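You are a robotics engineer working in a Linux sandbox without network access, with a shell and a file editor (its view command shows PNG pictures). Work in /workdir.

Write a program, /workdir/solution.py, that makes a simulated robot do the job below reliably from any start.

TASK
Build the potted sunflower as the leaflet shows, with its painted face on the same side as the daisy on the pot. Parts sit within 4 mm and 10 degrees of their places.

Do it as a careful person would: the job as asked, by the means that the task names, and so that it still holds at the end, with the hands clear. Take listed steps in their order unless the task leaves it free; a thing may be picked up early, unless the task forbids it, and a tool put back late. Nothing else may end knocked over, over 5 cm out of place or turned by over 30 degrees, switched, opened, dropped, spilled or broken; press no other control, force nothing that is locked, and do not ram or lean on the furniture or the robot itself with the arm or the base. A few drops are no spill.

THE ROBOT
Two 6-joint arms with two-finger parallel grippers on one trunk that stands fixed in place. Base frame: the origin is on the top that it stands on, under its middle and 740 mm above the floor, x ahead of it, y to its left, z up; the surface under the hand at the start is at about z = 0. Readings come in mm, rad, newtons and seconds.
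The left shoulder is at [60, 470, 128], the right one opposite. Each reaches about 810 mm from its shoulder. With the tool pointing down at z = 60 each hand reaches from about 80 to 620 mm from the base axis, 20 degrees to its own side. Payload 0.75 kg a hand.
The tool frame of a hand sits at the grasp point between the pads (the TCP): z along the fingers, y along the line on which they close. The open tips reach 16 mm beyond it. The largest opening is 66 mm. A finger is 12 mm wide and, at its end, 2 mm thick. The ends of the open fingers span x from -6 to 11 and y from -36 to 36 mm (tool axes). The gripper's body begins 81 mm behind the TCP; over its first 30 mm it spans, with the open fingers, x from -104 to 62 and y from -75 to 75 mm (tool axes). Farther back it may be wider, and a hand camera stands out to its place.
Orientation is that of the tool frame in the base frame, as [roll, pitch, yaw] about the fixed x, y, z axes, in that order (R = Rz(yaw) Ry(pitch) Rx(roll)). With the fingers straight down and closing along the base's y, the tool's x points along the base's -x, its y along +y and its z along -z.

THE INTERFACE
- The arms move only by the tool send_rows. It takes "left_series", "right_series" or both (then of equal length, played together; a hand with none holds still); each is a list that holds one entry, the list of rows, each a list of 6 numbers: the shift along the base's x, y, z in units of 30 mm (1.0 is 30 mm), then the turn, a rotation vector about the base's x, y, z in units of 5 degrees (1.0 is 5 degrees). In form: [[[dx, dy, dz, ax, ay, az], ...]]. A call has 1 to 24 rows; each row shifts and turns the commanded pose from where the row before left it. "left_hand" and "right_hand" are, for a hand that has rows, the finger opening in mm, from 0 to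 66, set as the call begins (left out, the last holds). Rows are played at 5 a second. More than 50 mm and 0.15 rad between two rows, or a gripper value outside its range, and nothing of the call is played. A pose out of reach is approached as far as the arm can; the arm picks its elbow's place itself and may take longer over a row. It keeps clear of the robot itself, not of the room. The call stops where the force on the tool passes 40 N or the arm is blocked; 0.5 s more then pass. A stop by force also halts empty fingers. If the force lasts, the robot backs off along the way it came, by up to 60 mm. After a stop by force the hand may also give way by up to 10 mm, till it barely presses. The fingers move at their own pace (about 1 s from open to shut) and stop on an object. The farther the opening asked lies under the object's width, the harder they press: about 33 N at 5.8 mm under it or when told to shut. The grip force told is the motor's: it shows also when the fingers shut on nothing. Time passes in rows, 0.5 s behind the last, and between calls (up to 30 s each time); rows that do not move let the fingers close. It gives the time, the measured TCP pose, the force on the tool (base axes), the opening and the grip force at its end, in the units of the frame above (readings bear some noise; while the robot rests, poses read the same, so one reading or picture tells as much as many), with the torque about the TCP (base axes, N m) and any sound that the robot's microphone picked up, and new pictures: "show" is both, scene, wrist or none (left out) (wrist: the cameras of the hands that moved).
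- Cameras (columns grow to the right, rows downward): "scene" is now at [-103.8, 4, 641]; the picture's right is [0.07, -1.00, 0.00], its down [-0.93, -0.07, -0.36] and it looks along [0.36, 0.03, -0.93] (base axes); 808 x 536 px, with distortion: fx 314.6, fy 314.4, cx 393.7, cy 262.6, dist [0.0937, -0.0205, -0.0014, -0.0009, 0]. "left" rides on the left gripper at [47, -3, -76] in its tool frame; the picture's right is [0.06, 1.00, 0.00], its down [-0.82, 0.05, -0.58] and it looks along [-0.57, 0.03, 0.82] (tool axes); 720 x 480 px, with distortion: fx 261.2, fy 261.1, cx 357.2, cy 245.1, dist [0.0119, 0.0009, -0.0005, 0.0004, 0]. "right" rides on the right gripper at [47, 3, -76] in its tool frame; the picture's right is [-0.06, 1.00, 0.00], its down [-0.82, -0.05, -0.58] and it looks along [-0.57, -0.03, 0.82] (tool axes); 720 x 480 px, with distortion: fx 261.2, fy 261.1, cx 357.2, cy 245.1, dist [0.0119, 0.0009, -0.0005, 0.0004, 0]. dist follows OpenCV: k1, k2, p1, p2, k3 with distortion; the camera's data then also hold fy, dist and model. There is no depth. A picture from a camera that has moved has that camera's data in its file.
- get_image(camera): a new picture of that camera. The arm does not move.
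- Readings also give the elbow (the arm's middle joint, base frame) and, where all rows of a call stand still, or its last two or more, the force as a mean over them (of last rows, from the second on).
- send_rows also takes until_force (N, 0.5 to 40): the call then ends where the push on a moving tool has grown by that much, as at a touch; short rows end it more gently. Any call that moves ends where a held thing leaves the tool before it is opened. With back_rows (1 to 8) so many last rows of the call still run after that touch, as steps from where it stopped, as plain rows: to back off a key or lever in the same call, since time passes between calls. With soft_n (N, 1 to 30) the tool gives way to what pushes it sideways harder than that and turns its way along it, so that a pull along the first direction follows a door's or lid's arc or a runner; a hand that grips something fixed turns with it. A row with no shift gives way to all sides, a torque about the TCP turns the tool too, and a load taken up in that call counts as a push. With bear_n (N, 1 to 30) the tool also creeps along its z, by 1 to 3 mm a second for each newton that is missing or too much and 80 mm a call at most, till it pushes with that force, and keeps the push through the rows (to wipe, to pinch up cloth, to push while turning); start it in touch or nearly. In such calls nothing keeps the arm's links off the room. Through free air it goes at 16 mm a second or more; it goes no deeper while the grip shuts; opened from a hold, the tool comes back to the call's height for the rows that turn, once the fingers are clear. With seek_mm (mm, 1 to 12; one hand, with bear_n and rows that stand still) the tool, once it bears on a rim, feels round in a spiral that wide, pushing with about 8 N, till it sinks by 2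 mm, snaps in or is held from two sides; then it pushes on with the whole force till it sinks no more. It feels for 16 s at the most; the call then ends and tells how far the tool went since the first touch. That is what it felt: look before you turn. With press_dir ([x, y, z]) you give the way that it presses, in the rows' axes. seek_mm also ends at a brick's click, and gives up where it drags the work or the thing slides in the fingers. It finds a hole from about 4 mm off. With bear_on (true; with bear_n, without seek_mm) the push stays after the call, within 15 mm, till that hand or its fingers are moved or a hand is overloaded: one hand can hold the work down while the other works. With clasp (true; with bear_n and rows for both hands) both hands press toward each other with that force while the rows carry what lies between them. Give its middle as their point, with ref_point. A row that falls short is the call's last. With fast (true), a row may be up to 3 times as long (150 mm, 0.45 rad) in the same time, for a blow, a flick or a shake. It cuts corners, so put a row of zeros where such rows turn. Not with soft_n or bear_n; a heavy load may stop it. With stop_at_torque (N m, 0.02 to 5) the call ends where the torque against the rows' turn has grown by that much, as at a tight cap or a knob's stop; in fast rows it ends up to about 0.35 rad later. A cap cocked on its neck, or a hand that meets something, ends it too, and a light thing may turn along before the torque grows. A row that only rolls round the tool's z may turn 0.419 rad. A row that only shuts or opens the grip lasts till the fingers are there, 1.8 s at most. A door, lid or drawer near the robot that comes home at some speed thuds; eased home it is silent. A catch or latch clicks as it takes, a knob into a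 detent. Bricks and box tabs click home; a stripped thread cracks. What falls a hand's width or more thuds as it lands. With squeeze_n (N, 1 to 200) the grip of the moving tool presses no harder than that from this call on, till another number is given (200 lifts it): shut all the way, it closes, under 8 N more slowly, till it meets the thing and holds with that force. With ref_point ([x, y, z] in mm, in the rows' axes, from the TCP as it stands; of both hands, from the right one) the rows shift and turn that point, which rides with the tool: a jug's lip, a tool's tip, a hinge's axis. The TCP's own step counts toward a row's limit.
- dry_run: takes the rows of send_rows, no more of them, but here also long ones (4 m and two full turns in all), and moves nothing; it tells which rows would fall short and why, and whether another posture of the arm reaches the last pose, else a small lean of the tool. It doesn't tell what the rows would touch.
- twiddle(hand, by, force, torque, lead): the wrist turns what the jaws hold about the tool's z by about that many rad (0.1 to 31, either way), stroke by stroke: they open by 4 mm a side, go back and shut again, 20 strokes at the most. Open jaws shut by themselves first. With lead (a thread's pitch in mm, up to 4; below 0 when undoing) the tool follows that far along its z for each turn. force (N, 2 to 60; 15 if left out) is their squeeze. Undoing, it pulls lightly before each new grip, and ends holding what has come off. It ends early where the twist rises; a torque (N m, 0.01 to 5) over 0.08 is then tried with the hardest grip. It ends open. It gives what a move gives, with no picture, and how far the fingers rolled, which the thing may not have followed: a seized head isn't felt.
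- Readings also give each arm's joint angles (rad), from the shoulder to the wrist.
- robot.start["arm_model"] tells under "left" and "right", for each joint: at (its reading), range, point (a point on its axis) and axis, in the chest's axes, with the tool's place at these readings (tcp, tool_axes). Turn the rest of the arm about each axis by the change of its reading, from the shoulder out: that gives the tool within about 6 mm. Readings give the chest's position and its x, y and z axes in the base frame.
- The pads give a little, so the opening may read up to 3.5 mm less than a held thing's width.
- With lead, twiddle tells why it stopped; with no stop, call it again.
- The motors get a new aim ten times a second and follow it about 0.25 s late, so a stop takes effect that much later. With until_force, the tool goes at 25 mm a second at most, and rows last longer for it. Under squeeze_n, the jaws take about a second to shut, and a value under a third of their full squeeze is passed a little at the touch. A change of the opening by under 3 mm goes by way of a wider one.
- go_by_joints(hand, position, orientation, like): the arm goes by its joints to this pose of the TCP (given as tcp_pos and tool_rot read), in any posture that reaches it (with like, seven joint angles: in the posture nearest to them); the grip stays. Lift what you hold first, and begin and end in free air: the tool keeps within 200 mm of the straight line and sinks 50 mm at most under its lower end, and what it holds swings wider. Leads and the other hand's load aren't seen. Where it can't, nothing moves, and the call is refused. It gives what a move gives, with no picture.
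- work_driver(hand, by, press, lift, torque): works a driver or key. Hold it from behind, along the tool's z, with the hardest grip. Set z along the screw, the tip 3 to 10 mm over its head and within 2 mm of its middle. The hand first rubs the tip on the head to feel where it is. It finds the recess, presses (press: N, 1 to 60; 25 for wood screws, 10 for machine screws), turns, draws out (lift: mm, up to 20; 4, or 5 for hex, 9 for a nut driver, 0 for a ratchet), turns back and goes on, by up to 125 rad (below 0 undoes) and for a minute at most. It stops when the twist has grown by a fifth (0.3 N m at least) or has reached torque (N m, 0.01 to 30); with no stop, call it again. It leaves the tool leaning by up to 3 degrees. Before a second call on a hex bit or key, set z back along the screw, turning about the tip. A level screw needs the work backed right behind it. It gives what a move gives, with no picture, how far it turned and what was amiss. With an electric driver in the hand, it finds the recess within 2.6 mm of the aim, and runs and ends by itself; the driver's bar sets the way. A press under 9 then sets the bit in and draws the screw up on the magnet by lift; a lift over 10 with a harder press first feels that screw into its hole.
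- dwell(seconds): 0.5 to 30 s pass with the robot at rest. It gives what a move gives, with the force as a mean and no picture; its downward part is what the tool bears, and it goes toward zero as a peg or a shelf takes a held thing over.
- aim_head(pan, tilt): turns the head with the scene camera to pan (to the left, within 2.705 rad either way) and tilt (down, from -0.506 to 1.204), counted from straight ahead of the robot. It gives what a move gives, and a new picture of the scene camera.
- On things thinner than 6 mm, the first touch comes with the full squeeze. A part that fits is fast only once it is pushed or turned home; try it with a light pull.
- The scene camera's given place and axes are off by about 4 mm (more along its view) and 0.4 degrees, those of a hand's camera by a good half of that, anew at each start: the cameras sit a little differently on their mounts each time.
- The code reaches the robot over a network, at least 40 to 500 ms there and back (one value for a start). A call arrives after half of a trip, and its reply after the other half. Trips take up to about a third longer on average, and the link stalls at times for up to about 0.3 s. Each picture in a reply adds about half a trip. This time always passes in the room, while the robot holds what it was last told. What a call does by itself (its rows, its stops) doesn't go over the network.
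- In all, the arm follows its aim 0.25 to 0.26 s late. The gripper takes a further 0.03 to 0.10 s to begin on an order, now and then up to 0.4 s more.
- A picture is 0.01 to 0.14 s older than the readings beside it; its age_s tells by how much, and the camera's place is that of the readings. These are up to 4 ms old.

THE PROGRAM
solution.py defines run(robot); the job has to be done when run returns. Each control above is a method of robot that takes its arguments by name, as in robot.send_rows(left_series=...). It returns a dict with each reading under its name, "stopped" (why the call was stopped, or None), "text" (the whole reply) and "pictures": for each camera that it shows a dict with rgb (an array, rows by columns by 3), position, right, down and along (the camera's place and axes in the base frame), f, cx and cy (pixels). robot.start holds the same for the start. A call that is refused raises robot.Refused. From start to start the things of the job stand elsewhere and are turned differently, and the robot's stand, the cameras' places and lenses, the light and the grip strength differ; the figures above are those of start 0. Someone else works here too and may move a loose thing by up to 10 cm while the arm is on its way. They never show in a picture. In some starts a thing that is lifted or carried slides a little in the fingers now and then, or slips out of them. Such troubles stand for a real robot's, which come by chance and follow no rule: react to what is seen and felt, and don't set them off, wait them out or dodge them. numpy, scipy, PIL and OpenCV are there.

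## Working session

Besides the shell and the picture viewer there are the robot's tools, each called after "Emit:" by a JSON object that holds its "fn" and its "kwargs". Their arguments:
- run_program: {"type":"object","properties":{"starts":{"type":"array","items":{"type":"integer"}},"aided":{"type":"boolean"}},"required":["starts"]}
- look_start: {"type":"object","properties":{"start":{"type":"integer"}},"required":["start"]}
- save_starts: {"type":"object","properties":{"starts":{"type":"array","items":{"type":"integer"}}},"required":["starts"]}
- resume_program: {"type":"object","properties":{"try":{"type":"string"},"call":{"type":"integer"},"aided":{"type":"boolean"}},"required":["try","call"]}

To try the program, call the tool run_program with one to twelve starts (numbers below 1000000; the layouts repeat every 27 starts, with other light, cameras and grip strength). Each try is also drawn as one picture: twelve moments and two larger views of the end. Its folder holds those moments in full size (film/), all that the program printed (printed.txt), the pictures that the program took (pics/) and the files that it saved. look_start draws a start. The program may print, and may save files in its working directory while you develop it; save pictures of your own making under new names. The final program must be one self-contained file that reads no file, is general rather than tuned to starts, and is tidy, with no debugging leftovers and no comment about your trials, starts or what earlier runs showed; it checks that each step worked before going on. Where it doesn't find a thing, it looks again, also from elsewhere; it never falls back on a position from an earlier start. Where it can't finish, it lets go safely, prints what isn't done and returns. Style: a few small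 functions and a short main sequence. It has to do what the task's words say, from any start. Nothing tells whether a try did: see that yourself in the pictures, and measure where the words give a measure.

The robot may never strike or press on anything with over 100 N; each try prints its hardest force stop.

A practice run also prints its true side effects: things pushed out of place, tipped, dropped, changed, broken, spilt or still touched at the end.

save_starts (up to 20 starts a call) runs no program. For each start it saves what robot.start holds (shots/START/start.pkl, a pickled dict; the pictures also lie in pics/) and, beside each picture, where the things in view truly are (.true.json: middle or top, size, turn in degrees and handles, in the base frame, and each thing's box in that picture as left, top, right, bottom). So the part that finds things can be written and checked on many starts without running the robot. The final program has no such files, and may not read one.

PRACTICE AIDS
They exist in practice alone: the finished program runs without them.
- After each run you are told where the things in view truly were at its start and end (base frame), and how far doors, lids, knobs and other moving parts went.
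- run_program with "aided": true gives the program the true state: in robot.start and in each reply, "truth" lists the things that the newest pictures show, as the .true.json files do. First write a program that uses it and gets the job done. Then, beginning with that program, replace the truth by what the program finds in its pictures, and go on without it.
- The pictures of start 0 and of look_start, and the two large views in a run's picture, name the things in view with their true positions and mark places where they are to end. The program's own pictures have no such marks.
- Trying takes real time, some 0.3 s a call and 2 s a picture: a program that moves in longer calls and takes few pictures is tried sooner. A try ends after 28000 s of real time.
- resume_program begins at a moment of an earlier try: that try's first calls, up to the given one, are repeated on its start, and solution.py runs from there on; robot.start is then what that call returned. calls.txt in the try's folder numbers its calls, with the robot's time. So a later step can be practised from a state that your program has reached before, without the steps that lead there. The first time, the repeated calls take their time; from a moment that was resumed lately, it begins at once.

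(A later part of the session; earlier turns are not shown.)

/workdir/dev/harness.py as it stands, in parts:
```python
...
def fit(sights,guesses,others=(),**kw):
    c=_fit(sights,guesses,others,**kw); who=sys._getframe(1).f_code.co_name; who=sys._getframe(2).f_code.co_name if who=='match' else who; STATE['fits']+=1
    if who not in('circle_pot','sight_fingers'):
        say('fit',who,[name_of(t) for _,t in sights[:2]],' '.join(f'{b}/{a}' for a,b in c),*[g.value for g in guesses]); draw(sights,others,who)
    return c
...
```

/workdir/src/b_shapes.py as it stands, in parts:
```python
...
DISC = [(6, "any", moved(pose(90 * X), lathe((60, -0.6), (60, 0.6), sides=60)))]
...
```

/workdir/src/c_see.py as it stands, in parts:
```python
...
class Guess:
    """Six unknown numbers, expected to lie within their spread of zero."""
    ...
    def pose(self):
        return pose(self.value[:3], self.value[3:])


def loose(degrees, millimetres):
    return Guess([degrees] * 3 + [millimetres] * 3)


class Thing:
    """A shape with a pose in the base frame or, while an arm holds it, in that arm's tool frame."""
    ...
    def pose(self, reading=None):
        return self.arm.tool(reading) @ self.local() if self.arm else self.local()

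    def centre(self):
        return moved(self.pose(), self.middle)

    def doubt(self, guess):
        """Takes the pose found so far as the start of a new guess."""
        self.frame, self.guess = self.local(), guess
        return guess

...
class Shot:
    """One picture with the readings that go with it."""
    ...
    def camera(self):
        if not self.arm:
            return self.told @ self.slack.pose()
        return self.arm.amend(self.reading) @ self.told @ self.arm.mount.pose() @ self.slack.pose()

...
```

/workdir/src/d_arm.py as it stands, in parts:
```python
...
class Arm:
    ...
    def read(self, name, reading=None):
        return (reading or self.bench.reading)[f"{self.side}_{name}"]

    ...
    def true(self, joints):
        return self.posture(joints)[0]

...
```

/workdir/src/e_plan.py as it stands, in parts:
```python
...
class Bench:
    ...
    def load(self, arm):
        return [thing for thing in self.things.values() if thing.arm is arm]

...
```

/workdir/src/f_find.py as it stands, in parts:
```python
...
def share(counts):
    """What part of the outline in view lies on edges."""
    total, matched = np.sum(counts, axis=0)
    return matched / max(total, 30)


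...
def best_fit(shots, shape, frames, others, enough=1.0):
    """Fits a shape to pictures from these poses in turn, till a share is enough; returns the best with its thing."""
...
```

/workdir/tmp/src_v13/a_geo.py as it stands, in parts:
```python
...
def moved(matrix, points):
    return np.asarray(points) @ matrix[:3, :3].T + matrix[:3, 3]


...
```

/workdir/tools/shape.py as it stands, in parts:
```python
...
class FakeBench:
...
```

View /workdir/tmp/m.png

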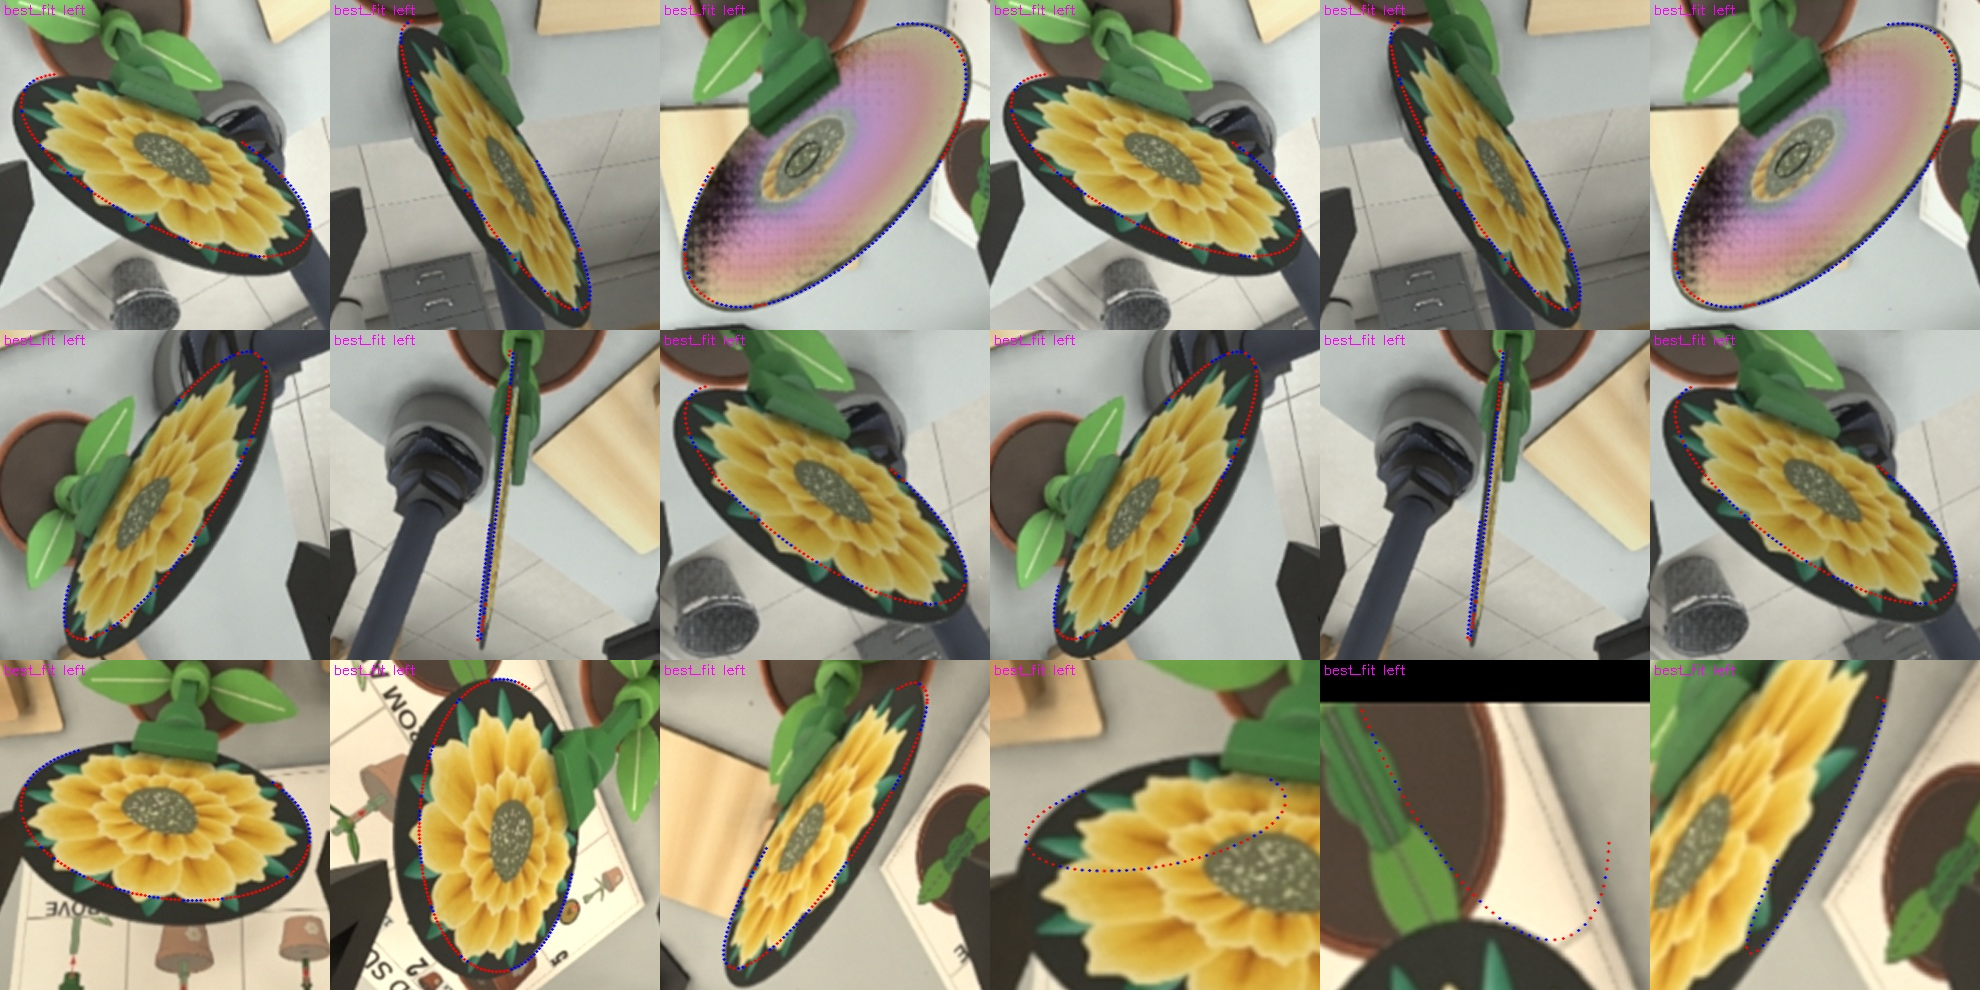

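```bash
cd /workdir && grep -h "fit tie_arms" runs/019_start9/log.txt | tail -1 | rev | cut -c1-330 | rev; cat > tools/replay.py <<'E'
exec(open('/workdir/tools/shape.py').read())
import re,time
np.set_printoptions(precision=1)
NAMES={'pot':'daisy pot','stem':'square stem','leaves':'leaf pair','clip':'disc clip','disc':'sunflower disc'}
class Run:
    def __init__(s,d):
        s.R=R=pickle.load(open(d+'/log.pkl','rb')); s.L=L=open(d+'/log.txt').read(); s.b=b=FakeBench(R[0]); b.left,b.right=b.arms; b.dice=np.random.default_rng(0); b.things={}
        line=[l for l in L.split('\n') if 'fit tie_arms' in l or 'fit measure_pot' in l][-1]
        v=[np.array(x.split(),float) for x in re.findall(r'\[([-\d. ]+)\]',line)[-4:]]
        b.left.offsets.value,b.left.mount.value,b.right.offsets.value,b.right.mount.value=v
        s.off=np.array(re.findall(r'(?:tie_arms|measure_pot) \[\] \S+  pot\[([-\d. ]+)\]',L)[-1].split(),float)*[1,1,0]
    def truth(s,c):
        T={}
        for r in s.R[:c+1]:
            for t in r.get('truth') or []: T[t['name']]=t
        return {k:T[v] for k,v in NAMES.items() if v in T}
    def shots(s,c,n):
        out=[]
        for i in range(c,0,-1):
            for a in s.b.arms:
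                if a.side in (s.R[i].get('pictures') or {}): out.append(Shot(s.R[i]['pictures'][a.side],s.R[i],s.b.arms,a))
            if len(out)>=n: break
        s.b.reading=s.R[c]; return out[::-1]
    def events(s,pat): return [int(c) for c in re.findall(r'\[(\d+) \d+s\] '+pat,s.L)]
E
cat > tmp/t41.py <<'E'
exec(open('/workdir/tools/replay.py').read())
rng=np.random.default_rng(0); _c=contrast
def c2(i,o):
    if i.ndim==3 and i.shape[2]==4: return norm((i-o)[...,:3],axis=2)*(1-i[...,3])
    return _c(i,o)
contrast=c2
tot=collections.Counter()
for d in sys.argv[1:]:
    r=Run(d)
    for c in r.events(r"locate \['disc'\]"):
        T=r.truth(c)['disc']; shots=r.shots(c,3); true=pose(T['yaw']*Z,T['centre']+r.off)@pose((T['tilt']-90)*X); out=f'{d[5:]} {c} z{T["centre"][2]:.0f}'
        for s in shots: s.tints['four']=np.dstack([s.tints['any'],s.tints['yellow']])
        starts=[pose(T['yaw']*Z,T['centre']+r.off)@pose(rng.normal(0,3,3)*[1,0,1],rng.normal(0,4,3)) for _ in range(5)]
        for tint in('any','dark','four'):
            DISC[0]=(6,tint,DISC[0][2]); res=[]
            for f in starts:
                for s in shots: s.slack=loose(.2,.8)
                q,t=best_fit(shots,DISC,[f],[]); res.append((q,norm(t.centre()-true[:3,3])))
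            ok=sum(e<2.6 for q,e in res); tot[tint]+=ok; tot[tint+'n']+=5
            out+=f' | {tint} {ok} q{max(q for q,e in res):.2f} e{max(res)[1]:.1f} bad{max([q for q,e in res if e>=2.6],default=0):.2f}'
        print(out,flush=True)
print(tot)
E
python3 tmp/t41.py runs/019_start{6,7,9} > tmp/o1.txt & python3 tmp/t41.py runs/019_start{10,11} runs/018_start{2,3,4,5,17} > tmp/o2.txt; wait; cat tmp/o1.txt tmp/o2.txt
```

```text
019_start6 381 z70 | any 5 q0.78 e1.8 bad0.00 | dark 5 q0.96 e1.3 bad0.00 | four 5 q0.98 e1.3 bad0.00
019_start6 451 z254 | any 5 q0.97 e2.1 bad0.00 | dark 5 q0.88 e2.0 bad0.00 | four 5 q0.97 e2.1 bad0.00
019_start6 538 z254 | any 4 q0.77 e2.2 bad0.63 | dark 5 q0.71 e2.1 bad0.00 | four 5 q0.77 e2.1 bad0.00
019_start6 621 z254 | any 5 q0.93 e1.4 bad0.00 | dark 5 q0.89 e1.3 bad0.00 | four 5 q0.93 e1.4 bad0.00
019_start6 694 z254 | any 0 q0.78 e4.9 bad0.78 | dark 5 q0.87 e2.0 bad0.00 | four 3 q0.92 e1.9 bad0.75
019_start7 325 z70 | any 4 q0.97 e0.7 bad0.47 | dark 5 q0.98 e0.6 bad0.00 | four 5 q0.98 e0.6 bad0.00
019_start7 433 z254 | any 3 q0.74 e1.3 bad0.42 | dark 5 q0.75 e0.9 bad0.00 | four 3 q0.74 e1.3 bad0.43
019_start7 542 z254 | any 3 q0.98 e0.6 bad0.72 | dark 5 q0.95 e0.7 bad0.00 | four 3 q0.98 e0.6 bad0.45
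019_start7 643 z254 | any 4 q0.97 e0.8 bad0.44 | dark 5 q0.91 e0.7 bad0.00 | four 5 q0.97 e0.8 bad0.00
019_start7 720 z254 | any 3 q0.97 e0.8 bad0.67 | dark 5 q0.93 e0.8 bad0.00 | four 5 q0.97 e0.8 bad0.00
019_start9 329 z70 | any 4 q0.72 e2.4 bad0.72 | dark 4 q0.79 e1.9 bad0.61 | four 3 q0.75 e2.8 bad0.75
019_start9 408 z254 | any 4 q0.98 e1.2 bad0.35 | dark 5 q0.92 e1.2 bad0.00 | four 5 q0.98 e1.2 bad0.00
019_start9 486 z254 | any 4 q0.97 e1.5 bad0.39 | dark 5 q0.95 e1.5 bad0.00 | four 5 q0.97 e1.5 bad0.00
Counter({'anyn': 65, 'darkn': 65, 'fourn': 65, 'dark': np.int64(64), 'four': np.int64(57), 'any': np.int64(48)})
019_start10 322 z70 | any 5 q0.94 e1.4 bad0.00 | dark 5 q0.91 e1.7 bad0.00 | four 5 q0.93 e1.4 bad0.00
019_start10 398 z254 | any 5 q0.98 e1.2 bad0.00 | dark 5 q0.97 e1.2 bad0.00 | four 5 q0.98 e1.2 bad0.00
019_start10 477 z254 | any 5 q0.99 e1.5 bad0.00 | dark 5 q0.99 e1.5 bad0.00 | four 5 q0.99 e1.5 bad0.00
019_start11 375 z70 | any 5 q0.83 e0.8 bad0.00 | dark 5 q0.93 e0.3 bad0.00 | four 5 q0.97 e0.3 bad0.00
019_start11 445 z254 | any 4 q0.99 e0.6 bad0.44 | dark 5 q0.91 e0.6 bad0.00 | four 5 q0.93 e0.6 bad0.00
019_start11 516 z254 | any 0 q0.73 e7.6 bad0.73 | dark 5 q0.90 e0.7 bad0.00 | four 4 q0.93 e0.7 bad0.38
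019_start11 594 z254 | any 2 q0.99 e1.1 bad0.54 | dark 5 q0.99 e1.1 bad0.00 | four 3 q0.99 e1.1 bad0.53
019_start11 668 z254 | any 3 q0.97 e1.0 bad0.41 | dark 5 q0.96 e1.0 bad0.00 | four 3 q0.98 e1.0 bad0.46
018_start2 355 z70 | any 0 q0.97 e2.9 bad0.97 | dark 0 q0.95 e2.9 bad0.95 | four 0 q0.97 e2.9 bad0.97
018_start3 382 z70 | any 4 q0.99 e1.5 bad0.47 | dark 5 q0.99 e1.5 bad0.00 | four 5 q0.99 e1.5 bad0.00
018_start4 342 z70 | any 4 q0.96 e1.4 bad0.63 | dark 5 q0.94 e1.4 bad0.00 | four 5 q0.97 e1.4 bad0.00
018_start5 349 z70 | any 0 q0.99 e2.8 bad0.99 | dark 0 q0.98 e2.8 bad0.98 | four 0 q0.99 e2.8 bad0.99
018_start17 334 z70 | any 0 q0.98 e4.0 bad0.98 | dark 0 q0.98 e4.0 bad0.98 | four 0 q0.99 e4.0 bad0.99
Counter({'anyn': 65, 'darkn': 65, 'fourn': 65, 'dark': np.int64(50), 'four': np.int64(45), 'any': np.int64(37)})bash: rev: command not found
bash: rev: command not found
```

```bash
cd /workdir && cat > tmp/t42.py <<'E'
exec(open('/workdir/tools/replay.py').read())
rng=np.random.default_rng(0)
for d in sys.argv[1:]:
    r=Run(d); b=r.b
    for kind,pat in (('pick',r"fit pick \['disc'\]"),('sight',r"sight_in \['disc'\]")):
      for c in r.events(pat):
        TT=r.truth(c); T=TT['disc']; shots=[Shot(p,r.R[c],b.arms,a) for a in b.arms for k,p in r.R[c]['pictures'].items() if k==a.side]; b.reading=r.R[c]
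        out=f'{d[5:]} {kind} {c}'
        f=pose(T['yaw']*Z,T['centre']+r.off)@pose((T['tilt']-90)*X)
        for tint in('any','dark'):
            DISC[0]=(6,tint,DISC[0][2]); out+=f' | {tint}'
            for s in shots:
                s.slack=loose(.1,.4); t=Thing(DISC,f); cnt=fit([(s,t)],[t.doubt(Guess([1,.01,2,2,2,1]))],[],reaches=(12,8,6,4,3,2,2))
                e=moved(inv(f),s.camera()[:3,3]); out+=f' {s.arm.side[0]} a{np.degrees(np.arcsin(e[1]/norm(e))):.0f} {cnt[0,1]}/{cnt[0,0]} {t.guess.value[3:]}'
        print(out,flush=True)
E
python3 tmp/t42.py runs/019_start{6,7,9} > tmp/o1.txt & python3 tmp/t42.py runs/019_start{10,11}  > tmp/o2.txt; wait; cat tmp/o1.txt tmp/o2.txt | cut -c5-
```

```text
start6 pick 386 | any l a-2 104/178 [ 3.   1.8 -0.4] | dark l a-2 125/175 [-3.3  0.3 -0.9]
start6 pick 386 | any l a-2 104/178 [ 3.   1.8 -0.4] | dark l a-2 125/175 [-3.3  0.3 -0.9]
start6 pick 458 | any l a-1 130/176 [-0.8  1.1 -0.4] | dark l a-1 106/179 [-1.   1.1 -0.3]
start6 pick 546 | any l a-1 120/184 [ 1.1 -0.8 -0.4] | dark l a-1 96/186 [ 0.8  2.6 -1.3]
start6 pick 626 | any l a-4 81/185 [-0.2  0.5 -2.3] | dark l a-4 147/186 [-0.3  1.2 -0.4]
start6 pick 626 | any l a-4 81/185 [-0.2  0.5 -2.3] | dark l a-4 147/186 [-0.3  1.2 -0.4]
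start6 pick 626 | any l a-4 81/185 [-0.2  0.5 -2.3] | dark l a-4 147/186 [-0.3  1.2 -0.4]
start6 pick 700 | any l a-3 118/186 [6.1 1.3 0.4] | dark l a-3 144/186 [-0.6  1.5 -0.7]
start6 pick 700 | any l a-3 118/186 [6.1 1.3 0.4] | dark l a-3 144/186 [-0.6  1.5 -0.7]
start6 pick 700 | any l a-3 118/186 [6.1 1.3 0.4] | dark l a-3 144/186 [-0.6  1.5 -0.7]
start6 sight 409 | any l a-0 91/160 [ 5.3  1.5 -1.6] | dark l a-0 80/139 [ 1.9  2.2 -0.4]
start6 sight 415 | any l a-2 96/123 [-1.3  1.   0. ] r a-79 75/124 [ 0.7 -1.1  0.2] | dark l a-2 84/122 [-1.3  1.   0.1] r a-79 69/123 [ 3.5 -5.4  0. ]
start6 sight 437 | any l a6 157/180 [-0.9  1.3 -0.6] r a-83 81/134 [ 2.6 -3.2  0.1] | dark l a6 112/181 [-0.9  1.3 -0.6] r a-83 77/134 [ 2.6 -3.2  0.1]
start6 sight 486 | any l a-2 107/133 [ 1.4  1.3 -1.7] | dark l a-2 82/130 [-0.5  1.9 -0.8]
start6 sight 499 | any l a-1 91/145 [1.9 0.3 0.5] r a-5 46/46 [ 0.1 -1.2  0.2] | dark l a-1 87/132 [ 0.3  2.2 -0.9] r a-5 41/44 [-0.3  3.4  0. ]
start6 sight 524 | any l a5 130/182 [-0.4  1.9 -0.8] r a-4 105/110 [ 0.5 -0.5 -0.1] | dark l a5 97/181 [-0.4  1.9 -0.8] r a-4 96/110 [-0.1  3.1 -0.1]
start6 sight 569 | any l a-2 97/114 [-0.9  1.1 -0.3] | dark l a-2 78/114 [-1.   1.1 -0.3]
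start6 sight 581 | any l a-1 72/127 [ 0.9 -0.9 -0.4] r a-55 103/103 [ 0.1 -0.8  0.4] | dark l a-1 79/116 [-0.9  1.5 -0.3] r a-55 103/103 [ 0.1 -0.9  0.4]
start6 sight 606 | any l a-1 113/184 [-0.4  1.8 -0.5] r a-57 116/116 [ 0.7 -0.8  0.2] | dark l a-1 113/185 [ 0.4  2.2 -1.1] r a-57 116/116 [ 0.7 -0.8  0.2]
start6 sight 654 | any l a-2 91/102 [-1.1  0.9 -0.7] | dark l a-2 66/102 [-1.2  0.9 -0.7]
start6 sight 661 | any l a-2 89/103 [-0.8  1.1 -0. ] r a-64 113/113 [-0.1 -0.5  0.6] | dark l a-2 68/102 [-0.8  1.1 -0. ] r a-64 113/113 [-0.1 -0.5  0.6]
start6 sight 680 | any l a-1 109/186 [ 5.7  0.9 -1.7] r a-66 112/112 [ 0.5 -0.3  0.2] | dark l a-1 126/165 [-0.7  1.4 -0.3] r a-66 112/112 [ 0.5 -0.3  0.2]
start6 sight 722 | any l a-2 133/145 [-0.8  0.8 -0. ] | dark l a-2 106/145 [-0.8  0.8 -0. ]
start6 sight 727 | any l a-2 121/145 [-0.9  1.1  0.4] r a-73 75/100 [ 0.5 -0.6  0.9] | dark l a-2 96/145 [-0.9  1.1  0.4] r a-73 73/100 [ 0.5 -0.6  0.8]
start6 sight 749 | any l a-1 153/186 [-0.8  0.8 -0.3] r a-76 85/107 [ 0.6 -0.9  0.4] | dark l a-1 130/186 [-0.8  0.8 -0.3] r a-76 80/107 [ 0.6 -0.9  0.4]
start7 pick 330 | any l a-2 63/168 [ 0.1  1.2 -0.4] | dark l a-2 88/169 [-0.2  1.2 -0.4]
start7 pick 330 | any l a-2 63/168 [ 0.1  1.2 -0.4] | dark l a-2 88/169 [-0.2  1.2 -0.4]
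start7 pick 330 | any l a-2 63/168 [ 0.1  1.2 -0.4] | dark l a-2 88/169 [-0.2  1.2 -0.4]
start7 pick 441 | any l a-3 94/169 [ 0.8  2.  -1.5] | dark l a-3 75/173 [-1.8  1.4 -0.6]
start7 pick 441 | any l a-3 94/169 [ 0.8  2.  -1.5] | dark l a-3 75/173 [-1.8  1.4 -0.6]
start7 pick 441 | any l a-3 94/169 [ 0.8  2.  -1.5] | dark l a-3 75/173 [-1.8  1.4 -0.6]
start7 pick 549 | any l a-4 98/175 [-0.5  0.8 -0.8] | dark l a-4 90/176 [ 0.2  0.9 -0.4]
start7 pick 651 | any l a-3 98/180 [-0.9  1.4 -1.8] | dark l a-3 73/185 [-4.3  0.7 -1.1]
start7 pick 651 | any l a-3 98/180 [-0.9  1.4 -1.8] | dark l a-3 73/185 [-4.3  0.7 -1.1]
start7 pick 651 | any l a-3 98/180 [-0.9  1.4 -1.8] | dark l a-3 73/185 [-4.3  0.7 -1.1]
start7 pick 728 | any l a-2 119/178 [-0.7  0.9 -0.9] | dark l a-2 86/178 [-0.1  1.  -0.3]
start7 pick 728 | any l a-2 119/178 [-0.7  0.9 -0.9] | dark l a-2 86/178 [-0.1  1.  -0.3]
start7 pick 728 | any l a-2 119/178 [-0.7  0.9 -0.9] | dark l a-2 86/178 [-0.1  1.  -0.3]
start7 sight 362 | any l a-4 96/124 [ 1.2 -1.  -1.2] | dark l a-4 48/126 [0.2 0.6 0.3]
start7 sight 371 | any l a-4 97/125 [ 0.6 -0.2 -1.3] r a44 90/90 [-1.  -0.5 -0.2] | dark l a-4 76/119 [-0.6 -0.5 -0.4] r a44 86/90 [-0.6 -0.  -0.3]
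start7 sight 390 | any l a-3 97/124 [ 0.6 -0.1 -0.9] r a44 87/92 [-0.5  0.2  0. ] | dark l a-3 74/121 [-0.4 -0.4  0. ] r a44 85/92 [-0.5  0.2  0. ]
start7 sight 419 | any l a-3 90/170 [ 1.   1.5 -0.6] r a46 119/127 [-0.3 -0.2 -0.4] | dark l a-3 73/174 [-1.   1.3 -0.4] r a46 114/126 [-0.3 -0.1 -0.4]
start7 sight 468 | any l a-3 108/128 [ 1.3 -0.4 -0.8] | dark l a-3 72/131 [ 0.   1.1 -0.7]
start7 sight 475 | any l a-4 103/124 [ 0.5 -0.7 -0.4] r a2 34/47 [-0.  -0.2  0. ] | dark l a-4 71/129 [-0.6  1.  -0.7] r a2 47/51 [-0.2 -4.1 -0.2]
start7 sight 504 | any l a-3 103/126 [ 1.4 -0.6 -0.4] r a0 26/45 [ 0.2 -1.8  0. ] | dark l a-3 69/127 [ 0.1  1.  -0.3] r a1 45/53 [-0.1 -4.  -0.1]
start7 sight 528 | any l a-3 97/173 [-2.7  0.5 -1.1] r a2 83/104 [ 0.1  0.  -0.2] | dark l a-3 84/174 [-4.2  0.5 -0.8] r a2 93/104 [-0.3 -4.7  0.1]
start7 sight 573 | any l a-3 98/123 [ 0.9 -0.8 -0.9] | dark l a-3 75/117 [-0.2 -1.   0. ]
start7 sight 578 | any l a-3 83/119 [ 0.1 -0.3 -0.4] r a50 94/94 [-0.6  0.3 -0. ] | dark l a-3 74/116 [-0.3 -0.4  0. ] r a50 94/94 [-0.6  0.3 -0. ]
start7 sight 600 | any l a-3 87/122 [-0.  -0.3 -0.2] r a49 91/91 [-0.5  0.1  0. ] | dark l a-3 76/119 [-0.3 -0.4  0.1] r a49 91/91 [-0.4  0.1  0. ]
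start7 sight 629 | any l a-5 139/184 [ 0.1 -1.3 -0.6] r a51 109/112 [-0.5 -0.7 -0.1] | dark l a-5 114/182 [ 0.5 -1.2 -1. ] r a51 108/112 [-0.5 -0.7 -0.1]
start7 sight 679 | any l a-3 94/126 [ 1.6 -0.2 -0.6] | dark l a-3 70/120 [ 0.6 -0.4  0.1]
start7 sight 684 | any l a-4 91/124 [ 0.9 -0.7 -0.9] r a69 90/91 [-0.7 -0.4  0.4] | dark l a-4 80/123 [ 0.2 -0.9 -0.2] r a69 90/91 [-0.7 -0.4  0.4]
start7 sight 706 | any l a5 137/181 [ 1.8 -0.4 -0.7] r a72 108/109 [-0.2 -0.1  0.1] | dark l a5 117/183 [ 0.7 -0.8 -0.7] r a72 107/109 [-0.2 -0.1  0.1]
start7 sight 755 | any l a-3 95/133 [ 0.4 -0.3 -0.5] | dark l a-3 66/134 [-1.4  1.4 -0.8]
start7 sight 763 | any l a-4 90/134 [ 0.  -1.3 -0.1] r a47 53/53 [-0.5 -0.7  0.3] | dark l a-4 76/146 [ 4.4  1.  -0.5] r a47 51/53 [-0.5 -0.7  0.3]
start7 sight 782 | any l a-3 92/133 [ 0.5 -0.4 -0. ] r a47 52/54 [-0.1 -0.5  0.4] | dark l a-3 73/145 [ 3.3  2.  -2. ] r a47 51/54 [-0.1 -0.5  0.4]
start7 sight 791 | any l a-3 91/134 [ 0.  -0.6  0.1] r a46 52/53 [-0.2 -0.3  0.5] | dark l a-3 72/142 [ 3.2  1.7 -1.9] r a46 53/54 [-0.2 -0.3  0.5]
start9 pick 335 | any l a2 108/160 [ 0.2 -3.8 -0.2] | dark l a2 100/162 [-0.6 -3.5 -0.2]
start9 pick 414 | any l a1 155/166 [ 0.1 -1.  -0.3] | dark l a1 129/162 [ 0.1 -1.  -0.2]
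start9 pick 492 | any l a47 0/0 [0. 0. 0.] | dark l a47 0/0 [0. 0. 0.]
start9 pick 492 | any l a47 0/0 [0. 0. 0.] | dark l a47 0/0 [0. 0. 0.]
start9 pick 492 | any l a47 0/0 [0. 0. 0.] | dark l a47 0/0 [0. 0. 0.]
start9 sight 359 | any l a3 76/104 [-1.   0.5 -0.7] | dark l a3 48/114 [-3.2 -3.7 -0.1]
start9 sight 365 | any l a3 68/94 [0.9 1.  0.2] r a71 103/104 [-1.4 -1.7 -0. ] | dark l a3 50/107 [ 1.7 -1.4 -1. ] r a71 103/104 [-1.4 -1.7 -0. ]
start9 sight 395 | any l a1 129/161 [ 0.3 -2.  -0.3] r a73 114/115 [-0.6 -2.2  0.1] | dark l a1 110/160 [ 0.4 -2.  -0.2] r a73 114/115 [-0.6 -2.2  0.1]
start9 sight 442 | any l a3 65/101 [-1.   0.6 -0.4] | dark l a3 42/105 [ 0.5 -3.1 -0.6]
start9 sight 447 | any l a3 61/101 [-0.4 -0.1 -0.5] r a-49 80/82 [-1.2 -0.3 -0.4] | dark l a3 41/95 [ 1.3  0.4 -0.2] r a-49 80/81 [-1.2 -0.3 -0.4]
start9 sight 472 | any l a-3 89/160 [ 1.8  1.9 -0.4] r a-51 120/126 [-1.3  0.4 -1. ] | dark l a-3 82/161 [-0.3  3.1 -0.2] r a-51 117/126 [-1.3  0.4 -1. ]
start10 pick 329 | any l a-1 144/180 [-1.   0.5 -0.1] | dark l a-1 158/181 [ 0.4 -0.8 -0.8]
start10 pick 404 | any l a-1 177/177 [-0.5 -0.  -0.6] | dark l a-1 150/177 [-0.6 -0.  -0.5]
start10 sight 354 | any l a-1 121/122 [-1.   0.2 -0.2] | dark l a-1 111/123 [-1.   0.2 -0.2]
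start10 sight 359 | any l a-2 123/123 [-1.1 -0.3  0.2] r a20 93/96 [ 0.7  0.  -0.3] | dark l a-2 109/123 [-1.1 -0.3  0.2] r a20 30/103 [-2.4 -1.7  0.3]
start10 sight 384 | any l a5 100/172 [ 1.8  0.5 -2. ] r a22 139/151 [ 1.1 -0.3 -0.2] | dark l a5 90/164 [-0.9 -0.1 -0.1] r a22 69/154 [ 0.9 -1.1  0.2]
start10 sight 426 | any l a-2 126/128 [-1.  -0.3  0. ] | dark l a-2 112/128 [-0.9 -0.3 -0. ]
start10 sight 430 | any l a-2 127/128 [-0.6 -0.2 -0.1] r a-12 72/72 [ 0.2 -0.7  0.2] | dark l a-2 112/128 [-0.6 -0.2 -0.1] r a-12 72/72 [ 0.2 -0.7  0.2]
start10 sight 462 | any l a-2 173/175 [-0.2 -0.1 -0.4] r a-12 135/139 [ 1.3 -0.6 -0.2] | dark l a-2 165/174 [-0.2 -0.1 -0.4] r a-12 132/138 [ 1.7 -0.5 -0.1]
start11 pick 382 | any l a-0 124/239 [-0.6 -0.1  0.8] | dark l a-0 131/173 [0.4 0.4 0.3]
start11 pick 382 | any l a-0 124/239 [-0.6 -0.1  0.8] | dark l a-0 131/173 [0.4 0.4 0.3]
start11 pick 452 | any l a-2 143/173 [-0.3 -0.8  0. ] | dark l a-2 133/173 [-0.3 -0.8  0. ]
start11 pick 521 | any l a-3 148/176 [-0.6 -0.5 -0.1] | dark l a-3 130/176 [-0.7 -0.5 -0.2]
start11 pick 600 | any l a-2 138/173 [-0.7 -0.7  0. ] | dark l a-2 133/175 [-0.8 -0.7  0.2]
start11 pick 675 | any l a-0 231/240 [-0.4 -0.6 -0.2] | dark l a-0 179/240 [-0.4 -0.6 -0.3]
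start11 sight 406 | any l a-2 106/137 [ 0.1 -0.8 -0.2] | dark l a-2 98/137 [ 0.1 -0.8 -0.2]
start11 sight 409 | any l a-1 115/137 [-0.4 -0.8 -0.3] r a-39 119/119 [-0.4  0.7  0.3] | dark l a-1 99/137 [-0.5 -0.8 -0.3] r a-39 119/119 [-0.5  0.7  0.3]
start11 sight 428 | any l a-1 161/179 [-0.1 -0.5  0. ] r a-40 135/136 [-0.1  1.   0.5] | dark l a-1 127/179 [-0.1 -0.5  0. ] r a-40 135/136 [-0.1  1.   0.5]
start11 sight 475 | any l a-1 100/122 [-0.7 -0.7 -0.2] | dark l a-1 90/125 [ 0.2 -0.7 -0.5]
start11 sight 480 | any l a-1 94/129 [ 0.6 -0.7  0.2] r a-39 102/102 [-0.8  0.2  0.8] | dark l a-1 87/130 [ 1.7 -0.5 -0.3] r a-39 102/102 [-0.8  0.2  0.8]
start11 sight 500 | any l a-3 155/173 [-0.4 -0.5 -0.3] r a-39 105/107 [-0.8  0.3  0.3] | dark l a-3 101/173 [ 0.5  0.3 -1.6] r a-39 105/107 [-0.8  0.3  0.3]
start11 sight 546 | any l a-1 98/121 [-0.3 -0.6 -0. ] | dark l a-1 85/127 [ 0.2 -0.5 -0.4]
start11 sight 551 | any l a-2 96/124 [ 0.2 -0.8  0.3] r a-47 92/92 [-0.5 -0.3  0.6] | dark l a-2 88/124 [-0.1 -0.8  0.4] r a-47 92/92 [-0.5 -0.4  0.6]
start11 sight 578 | any l a0 172/175 [-0.5 -1.2 -0.2] r a-49 86/86 [-1.1  0.   0.2] | dark l a0 141/175 [-0.4 -1.2 -0.3] r a-49 80/85 [-1.1  0.1  0.2]
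start11 sight 623 | any l a-2 124/142 [-0.9 -1.  -0.5] | dark l a-2 108/142 [-0.9 -1.1 -0.5]
start11 sight 627 | any l a-2 118/145 [-0.3 -0.9 -0.1] r a-63 36/63 [-0.4 -0.1  0.3] | dark l a-2 111/145 [-0.3 -0.9 -0.1] r a-63 13/64 [-0.5  0.   0.2]
start11 sight 653 | any l a5 145/174 [ 0.4 -0.1 -1.3] r a-70 73/88 [-0.2  0.3  0.5] | dark l a5 117/178 [-0.7 -0.5 -0.1] r a-70 45/88 [-0.3  0.3  0.5]
start11 sight 696 | any l a-1 130/146 [-0.7 -0.7 -0.2] | dark l a-1 111/146 [-0.7 -0.7 -0.2]
start11 sight 699 | any l a-1 120/144 [-0.7 -0.9  0.1] r a-60 93/93 [-1.   0.9  0.9] | dark l a-1 110/143 [-0.7 -0.9  0.1] r a-60 93/93 [-1.   0.9  0.9]
start11 sight 724 | any l a-4 126/170 [-0.1 -0.8 -0.4] r a-60 113/113 [-0.7  1.2  0.8] | dark l a-4 96/169 [-0.3 -0.8 -0. ] r a-60 113/113 [-0.7  1.2  0.8]
```

```bash
cd /workdir && cat > tmp/t43.py <<'E'
exec(open('/workdir/tools/replay.py').read())
rng=np.random.default_rng(0); _f=find_edges; MODE=99
def find_edges(shot,tint,pixels,normals,reach): return _f(shot,'dark' if tint=='any' and reach>MODE else tint,pixels,normals,reach)
tot=collections.defaultdict(list)
for d in sys.argv[1:]:
    r=Run(d); b=r.b
    for c in r.events(r"locate \['disc'\]"):
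        T=r.truth(c)['disc']; shots=r.shots(c,3); true=pose(T['yaw']*Z,T['centre']+r.off)@pose((T['tilt']-90)*X)
        starts=[pose(T['yaw']*Z,T['centre']+r.off)@pose(rng.normal(0,3,3)*[1,0,1],rng.normal(0,4,3)) for _ in range(4)]
        for MODE in(99,6,4,3,0):
            for f in starts:
                for s in shots: s.slack=loose(.2,.8)
                q,t=best_fit(shots,DISC,[f],[]); tot['loc',MODE].append((q,norm(t.centre()-true[:3,3])))
    for kind,pat in (('pick',r"fit pick \['disc'\]"),('sight',r"sight_in \['disc'\]")):
      for c in sorted(set(r.events(pat))):
        T=r.truth(c)['disc']; shots=[Shot(p,r.R[c],b.arms,a) for a in b.arms for k,p in r.R[c]['pictures'].items() if k==a.side]; b.reading=r.R[c]
        f=pose(T['yaw']*Z,T['centre']+r.off)@pose((T['tilt']-90)*X)
        for s in shots:
            e=moved(inv(f),s.camera()[:3,3]); a=np.degrees(np.arcsin(e[1]/norm(e))); k='edge' if abs(a)<8 else 'face' if a<0 else 'back'
            starts=[f@pose(rng.normal(0,1,3)*[1,0,1],rng.normal(0,[3,1 if k=='edge' else 2,2])) for _ in range(2)]
            for MODE in(99,6,4,3,0):
              for g in starts:
                s.slack=loose(.1,.4); t=Thing(DISC,g); cnt=fit([(s,t)],[t.doubt(Guess([1,.01,2,3,3,3]))],[],reaches=(12,8,6,4,3,2,2))
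                tot[k,MODE].append((share(cnt),norm(t.centre()-f[:3,3])))
for k,v in sorted(tot.items()): v=np.array(v); print(k,len(v),'ok',(v[:,1]<2.8).sum(),'q %.2f min %.2f'%(v[:,0].mean(),v[v[:,1]<2.8,0].min()),'e %.2f'%np.median(v[:,1]))
E
python3 tmp/t43.py runs/019_start{6,7} > tmp/o1.txt & python3 tmp/t43.py runs/019_start{9,10,11}  > tmp/o2.txt; wait; paste tmp/o1.txt tmp/o2.txt
```

```text
('back', 0) 22 ok 22 q 0.96 min 0.90 e 0.70	('back', 0) 10 ok 6 q 0.54 min 0.44 e 2.44
('back', 3) 22 ok 22 q 0.98 min 0.93 e 0.74	('back', 3) 10 ok 4 q 0.64 min 0.99 e 3.01
('back', 4) 22 ok 22 q 0.98 min 0.93 e 0.74	('back', 4) 10 ok 4 q 0.64 min 0.99 e 3.14
('back', 6) 22 ok 22 q 0.98 min 0.93 e 0.75	('back', 6) 10 ok 4 q 0.64 min 0.99 e 3.87
('back', 99) 22 ok 21 q 0.97 min 0.88 e 0.74	('back', 99) 10 ok 5 q 0.72 min 0.82 e 2.66
('edge', 0) 98 ok 33 q 0.57 min 0.17 e 4.43	('edge', 0) 72 ok 46 q 0.69 min 0.54 e 1.52
('edge', 3) 98 ok 38 q 0.68 min 0.25 e 4.12	('edge', 3) 72 ok 47 q 0.80 min 0.72 e 1.52
('edge', 4) 98 ok 38 q 0.68 min 0.32 e 4.31	('edge', 4) 72 ok 48 q 0.80 min 0.73 e 1.51
('edge', 6) 98 ok 39 q 0.68 min 0.39 e 4.05	('edge', 6) 72 ok 46 q 0.80 min 0.71 e 1.59
('edge', 99) 98 ok 30 q 0.64 min 0.41 e 4.30	('edge', 99) 72 ok 38 q 0.75 min 0.54 e 2.55
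('face', 0) 16 ok 13 q 0.82 min 0.53 e 1.18	('face', 0) 28 ok 22 q 0.88 min 0.52 e 1.56
('face', 3) 16 ok 13 q 0.84 min 0.61 e 1.20	('face', 3) 28 ok 23 q 0.91 min 0.84 e 1.56
('face', 4) 16 ok 13 q 0.84 min 0.61 e 1.21	('face', 4) 28 ok 23 q 0.91 min 0.84 e 1.56
('face', 6) 16 ok 13 q 0.84 min 0.62 e 1.24	('face', 6) 28 ok 23 q 0.91 min 0.84 e 1.56
('face', 99) 16 ok 11 q 0.82 min 0.74 e 1.23	('face', 99) 28 ok 23 q 0.88 min 0.46 e 1.54
('loc', 0) 40 ok 40 q 0.88 min 0.67 e 1.26	('loc', 0) 44 ok 43 q 0.91 min 0.61 e 1.15
('loc', 3) 40 ok 40 q 0.92 min 0.71 e 1.26	('loc', 3) 44 ok 43 q 0.95 min 0.75 e 1.15
('loc', 4) 40 ok 40 q 0.92 min 0.71 e 1.25	('loc', 4) 44 ok 43 q 0.95 min 0.68 e 1.16
('loc', 6) 40 ok 40 q 0.92 min 0.71 e 1.26	('loc', 6) 44 ok 43 q 0.94 min 0.68 e 1.15
('loc', 99) 40 ok 30 q 0.81 min 0.68 e 1.80	('loc', 99) 44 ok 34 q 0.81 min 0.67 e 1.42
```

```bash
cd /workdir && awk -F'[][ ]' '$2>=720 && $2<=815' runs/019_start7/log.txt | grep -v "LAG\|best_fit" | cut -c1-260 | head -90
```

```text
[720 1368s] shows_face [] 0.0s True
[720 1368s] locate ['disc'] 5.0s  disc[-6.1  0.2 -1.1]y0.5t3.7/93
[723 1381s] choose_grasp ['disc'] 0.4s left width 1.2 back 6 worth 3 lean 15
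[727 1392s]   settle left (2, 5) -> None 1 calls, miss [ 0.4  0.2 -0.1 -0.8  1.7 -1.2] w 66.0
[728 1393s] fit pick ['disc'] 98/178 [ 1.4  0.  -1.2 -0.2 -0.1  0.2]
[728 1393s] fit pick ['disc'] 49/182 [-0.5 -0.2 -1.5 -3.9  3.8 -1.3]
[728 1393s] fit pick ['disc'] 113/182 [ 1.1 -0.   0.5 -3.   1.  -0. ]
[732 1399s]   glide left (12,) -> True 3 calls, miss [-0.2  0.  -0.1 -1.8  2.1 -0.1] w 28.1
[738 1405s]   settle left () -> None 6 calls, miss [-0.6  0.1 -0.  -0.5  0.1  2.8] w 28.1
[739 1408s]    TRUTH disc clip [180.0, 6.0, 192.0] 159.0 0 -> [179.0, 3.0, 192.0] 160.0 1
[740 1409s]    TRUTH sunflower disc [181.0, 7.0, 254.0] 160.0 95 -> [181.0, 8.0, 258.0] 160.0 95
[741 1410s]    TRUTH sunflower disc [181.0, 8.0, 258.0] 160.0 95 -> [181.0, 7.0, 264.0] 160.0 95
[742 1411s]    TRUTH sunflower disc [181.0, 7.0, 264.0] 160.0 95 -> [181.0, 7.0, 270.0] 160.0 95
[743 1412s]    TRUTH sunflower disc [181.0, 7.0, 270.0] 160.0 95 -> [181.0, 7.0, 276.0] 160.0 95
[744 1413s]    TRUTH sunflower disc [181.0, 7.0, 276.0] 160.0 95 -> [181.0, 7.0, 283.0] 160.0 95
[744 1413s]   glide left (6, 22) -> True 5 calls, miss [ 0.   0.1 -0.  -0.1 -0.4  1. ] w 0.1
[744 1413s]       (-0.0 0.3 -23.7 F-3) (-0.2 -0.2 -18.0 F-2) (-0.1 0.2 -11.7 F-5) (-0.0 -0.0 -5.4 F-4) (-0.1 -0.4 1.0 F-4)
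[745 1414s]    TRUTH sunflower disc [181.0, 7.0, 283.0] 160.0 95 -> [181.0, 7.0, 294.0] 160.0 95
[745 1414s]   glide left (15, 22) -> True 1 calls, miss [-0.   0.1  0.2  0.2 -0.2 -0.3] w 0.1
[745 1414s] pick ['disc'] 2.8s  clip[-6.2  4.1 -1. ]y-0.1t0.4/1 disc[-2.8  0.1 -1.1]y0.0t4.7/95
[747 1416s]    TRUTH sunflower disc [181.0, 7.0, 294.0] 160.0 93 -> [175.0, 6.0, 293.0] 160.0 90
[747 1416s]   settle left (2, 4) -> None 0 calls, miss [ 0.4  0.2 -0.1 -0.2 -0.7  3.9] w 0.1
[755 1436s] fit sight_in ['disc', 'clip'] 161/173 110/120 82/84 96/99 118/163 10/10 [-0.4  0.  -0.2 -2.8  0.5 -1.1] [-0.4 -0.1  0.9 -1.2  3.7  0.3]
[755 1436s] sight_in ['disc'] 0.6s  clip[-6.4  0.3 -0.7]y0.7t0.7/1 disc[-6.4  0.4 -0.9]y-0.2t0.2/90
[756 1438s]    TRUTH sunflower disc [175.0, 5.0, 294.0] 160.0 90 -> [176.0, 3.0, 288.0] 160.0 89
[757 1439s]    TRUTH sunflower disc [176.0, 3.0, 288.0] 160.0 89 -> [176.0, 2.0, 282.0] 160.0 89
[758 1440s]    TRUTH sunflower disc [176.0, 2.0, 282.0] 160.0 89 -> [177.0, 0.0, 271.0] 160.0 89
[758 1440s]   glide left (8,) -> True 3 calls, miss [ 0.6 -0.  -0.1 -1.1 -1.5 -6.2] w 0.1
[760 1442s]    TRUTH disc clip [179.0, 3.0, 192.0] 160.0 1 -> [180.0, 6.0, 192.0] 160.0 0
[762 1444s]   settle left (0.7, 2) -> None 4 calls, miss [ 0.1  0.4  0.1 -0.7 -0.4 -1.5] w 0.1
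[763 1445s] fit sight_in ['disc', 'clip'] 160/173 104/118 83/84 94/98 92/102 83/83 112/161 9/19 [ 0.   0.  -0.   0.2 -0.3 -0.3] [-0.1 -0.2  0.7  0.5 -2.3  0.3]
[763 1445s] sight_in ['disc'] 1.7s  clip[-7.1 -0.3 -0.4]y1.4t0.9/0 disc[-5.3  1.2 -0.1]y-0.2t0.8/89
[766 1450s]    TRUTH sunflower disc [178.0, 1.0, 278.0] 161.0 90 -> [179.0, 3.0, 276.0] 161.0 90
[767 1452s]    TRUTH sunflower disc [179.0, 3.0, 276.0] 161.0 90 -> [179.0, 6.0, 277.0] 161.0 89
[772 1457s]   settle left (0.45, 2) -> None 9 calls, miss [-0.9 -0.   0.  -0.  -0.2  2.7] w 0.1
[774 1459s]    TRUTH sunflower disc [178.0, 2.0, 276.0] 161.0 90 -> [178.0, 3.0, 272.0] 161.0 89
[777 1462s]   glide left (2, 7) -> False 5 calls, miss [-1.1 -0.1  0.1  0.5 -0.3 11.1] w 0.1
[777 1462s]       (0.0 -0.9 16.2 F0) (0.0 -0.9 12.3 F4) (0.1 -1.1 11.9 F4) (0.3 -1.1 11.0 F8) (0.5 -0.3 11.1 F11)
[778 1463s]    TRUTH disc clip [181.0, 6.0, 191.0] 160.0 4 -> [180.0, 10.0, 192.0] 159.0 3
[778 1463s]    TRUTH sunflower disc [179.0, 3.0, 271.0] 161.0 90 -> [178.0, 7.0, 272.0] 162.0 89
[778 1463s]   glide left (8,) -> False 1 calls, miss [ 0.5  0.1  0.4 -0.1  3.3 -5.2] w 0.1
[779 1464s]    TRUTH disc clip [180.0, 10.0, 192.0] 159.0 3 -> [180.0, 7.0, 192.0] 159.0 1
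[779 1464s]    TRUTH sunflower disc [178.0, 7.0, 272.0] 162.0 89 -> [178.0, 4.0, 274.0] 162.0 88
[781 1466s]   settle left (0.7, 2) -> None 3 calls, miss [ 0.2 -0.1 -0.2  0.2 -0.7 -1.1] w 0.1
[782 1467s] fit sight_in ['disc', 'clip'] 161/173 108/118 85/85 95/98 96/106 84/87 116/161 12/17 [ 0.2  0.   0.  -0.2  0.1  0.3] [-0.1 -0.1 -0.1  0.3  0.2 -0.3]
[782 1467s] sight_in ['disc'] 1.4s  clip[-6.5 -0.4 -0.7]y2.3t1.0/0 disc[-6.3  0.7 -0.3]y0.3t1.2/89
[783 1470s]   settle left (0.45, 2) -> None 1 calls, miss [ 0.2  0.  -0.1 -0.1 -0.3  0.1] w 0.1
[785 1472s]    TRUTH disc clip [179.0, 6.0, 192.0] 159.0 0 -> [180.0, 6.0, 191.0] 159.0 3
[785 1472s]    TRUTH sunflower disc [178.0, 2.0, 274.0] 161.0 89 -> [178.0, 1.0, 271.0] 161.0 89
[787 1474s]   glide left (2, 7) -> False 4 calls, miss [-0.6 -0.2 -0.2  0.2  0.1 11. ] w 0.1
[787 1474s]       (0.0 -1.6 14.1 F3) (0.2 -2.2 11.1 F7) (0.2 -0.5 10.8 F6) (0.2 0.1 11.0 F9)
[788 1475s]    TRUTH square stem [181.0, 8.0, 112.0] 70.0 1 -> [179.0, 6.0, 112.0] 69.0 0
[788 1475s]    TRUTH disc clip [181.0, 8.0, 191.0] 160.0 4 -> [178.0, 6.0, 192.0] 160.0 0
[788 1475s]    TRUTH sunflower disc [178.0, 3.0, 271.0] 161.0 90 -> [176.0, 6.0, 273.0] 162.0 89
[788 1475s]   glide left (8,) -> False 1 calls, miss [ 0.7  0.5  0.3 -1.7  2.4 -4.3] w 0.1
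[789 1476s]    TRUTH sunflower disc [176.0, 6.0, 273.0] 162.0 89 -> [177.0, 4.0, 275.0] 162.0 89
[790 1477s]   settle left (0.7, 2) -> None 2 calls, miss [ 0.3  0.2  0.4 -0.6  0.4  0. ] w 0.1
[791 1478s] fit sight_in ['disc', 'clip'] 160/172 103/118 84/85 95/98 93/103 96/98 115/163 10/16 [-0.  -0.   0.   0.1  0.3  0.1] [-0.1 -0.1  0.4  0.1  0.1 -0. ]
[791 1478s] sight_in ['disc'] 1.1s  clip[-6.6 -0.5 -0.7]y1.8t1.1/0 disc[-5.8  0.8 -0.1]y-0.3t1.2/89
[791 1478s]   settle left (0.45, 2) -> None 0 calls, miss [ 0.  -0.1 -0.1 -0.3 -0.1  1.2] w 0.1
[793 1482s]    TRUTH disc clip [179.0, 6.0, 192.0] 160.0 0 -> [181.0, 7.0, 191.0] 160.0 4
[793 1482s]    TRUTH sunflower disc [178.0, 2.0, 275.0] 162.0 89 -> [179.0, 1.0, 271.0] 161.0 89
[796 1485s]   glide left (2, 7) -> False 5 calls, miss [-0.5 -0.2  0.  -0.4  0.8 10.9] w 0.1
[796 1485s]       (0.0 -1.8 14.9 F3) (0.4 -2.2 11.0 F7) (0.7 -0.9 11.1 F8) (0.6 0.3 10.8 F8) (-0.4 0.8 10.9 F10)
[796 1485s] !! place Trouble('the disc does not go in')
[796 1485s] VARIANT 1.2 1.2 the disc does not go in
[798 1493s]    TRUTH square stem [180.0, 8.0, 112.0] 70.0 1 -> [178.0, 6.0, 112.0] 68.0 0
[798 1493s]    TRUTH disc clip [180.0, 9.0, 191.0] 160.0 4 -> [179.0, 6.0, 192.0] 158.0 0
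[798 1493s]    TRUTH sunflower disc [178.0, 5.0, 271.0] 162.0 90 -> [196.0, 319.0, 172.0] -51.0 90
[799 1494s]    TRUTH sunflower disc [196.0, 319.0, 172.0] -51.0 90 -> [198.0, 317.0, 145.0] -50.0 89
[800 1495s]    TRUTH sunflower disc [198.0, 317.0, 145.0] -50.0 89 -> [199.0, 318.0, 94.0] -49.0 90
[801 1496s]    TRUTH sunflower disc [199.0, 318.0, 94.0] -49.0 90 -> [199.0, 318.0, 89.0] -49.0 90
[802 1498s]    TRUTH sunflower disc [199.0, 318.0, 89.0] -49.0 90 -> [199.0, 318.0, 84.0] -49.0 90
[803 1498s]    TRUTH sunflower disc [199.0, 318.0, 84.0] -49.0 90 -> [199.0, 318.0, 79.0] -49.0 90
[804 1500s]    TRUTH sunflower disc [199.0, 318.0, 79.0] -49.0 90 -> [199.0, 318.0, 74.0] -49.0 90
[805 1500s]    TRUTH sunflower disc [199.0, 318.0, 74.0] -49.0 90 -> [199.0, 318.0, 69.0] -49.0 90
[806 1502s]    TRUTH sunflower disc [199.0, 318.0, 69.0] -49.0 90 -> [199.0, 318.0, 65.0] -49.0 90
[807 1502s]    TRUTH sunflower disc [199.0, 318.0, 65.0] -49.0 90 -> [199.0, 318.0, 60.0] -49.0 90
[808 1504s]   glide left (5, 6) -> False 8 calls, miss [ 0.  -0.  -0.1 -0.4  0.1 73.7] w 0.1
[808 1504s]       (0.1 -0.0 103.3 F2) (-0.8 0.8 98.7 F1) (-0.2 0.1 92.7 F2) (0.1 -0.2 87.9 F1) (-0.4 0.6 83.2 F2) (-0.4 -0.0 79.0 F2) (-0.5 0.4 74.1 F5) (-0.4 0.1 73.7 F21)
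[809 1506s]    TRUTH sunflower disc [199.0, 318.0, 60.0] -49.0 90 -> [190.0, 328.0, 60.0] -49.0 90
[813 1511s]   glide left (15, 22) -> True 3 calls, miss [ 0.2 -0.   0.2 -0.7  1.5 -1.4] w 28.3
[814 1514s] let_go ['disc'] 0.1s  disc[ 3.3 -8.9 -1.2]y-0.1t0.5/90
[814 1514s] set_down ['disc'] 1.1s 
```

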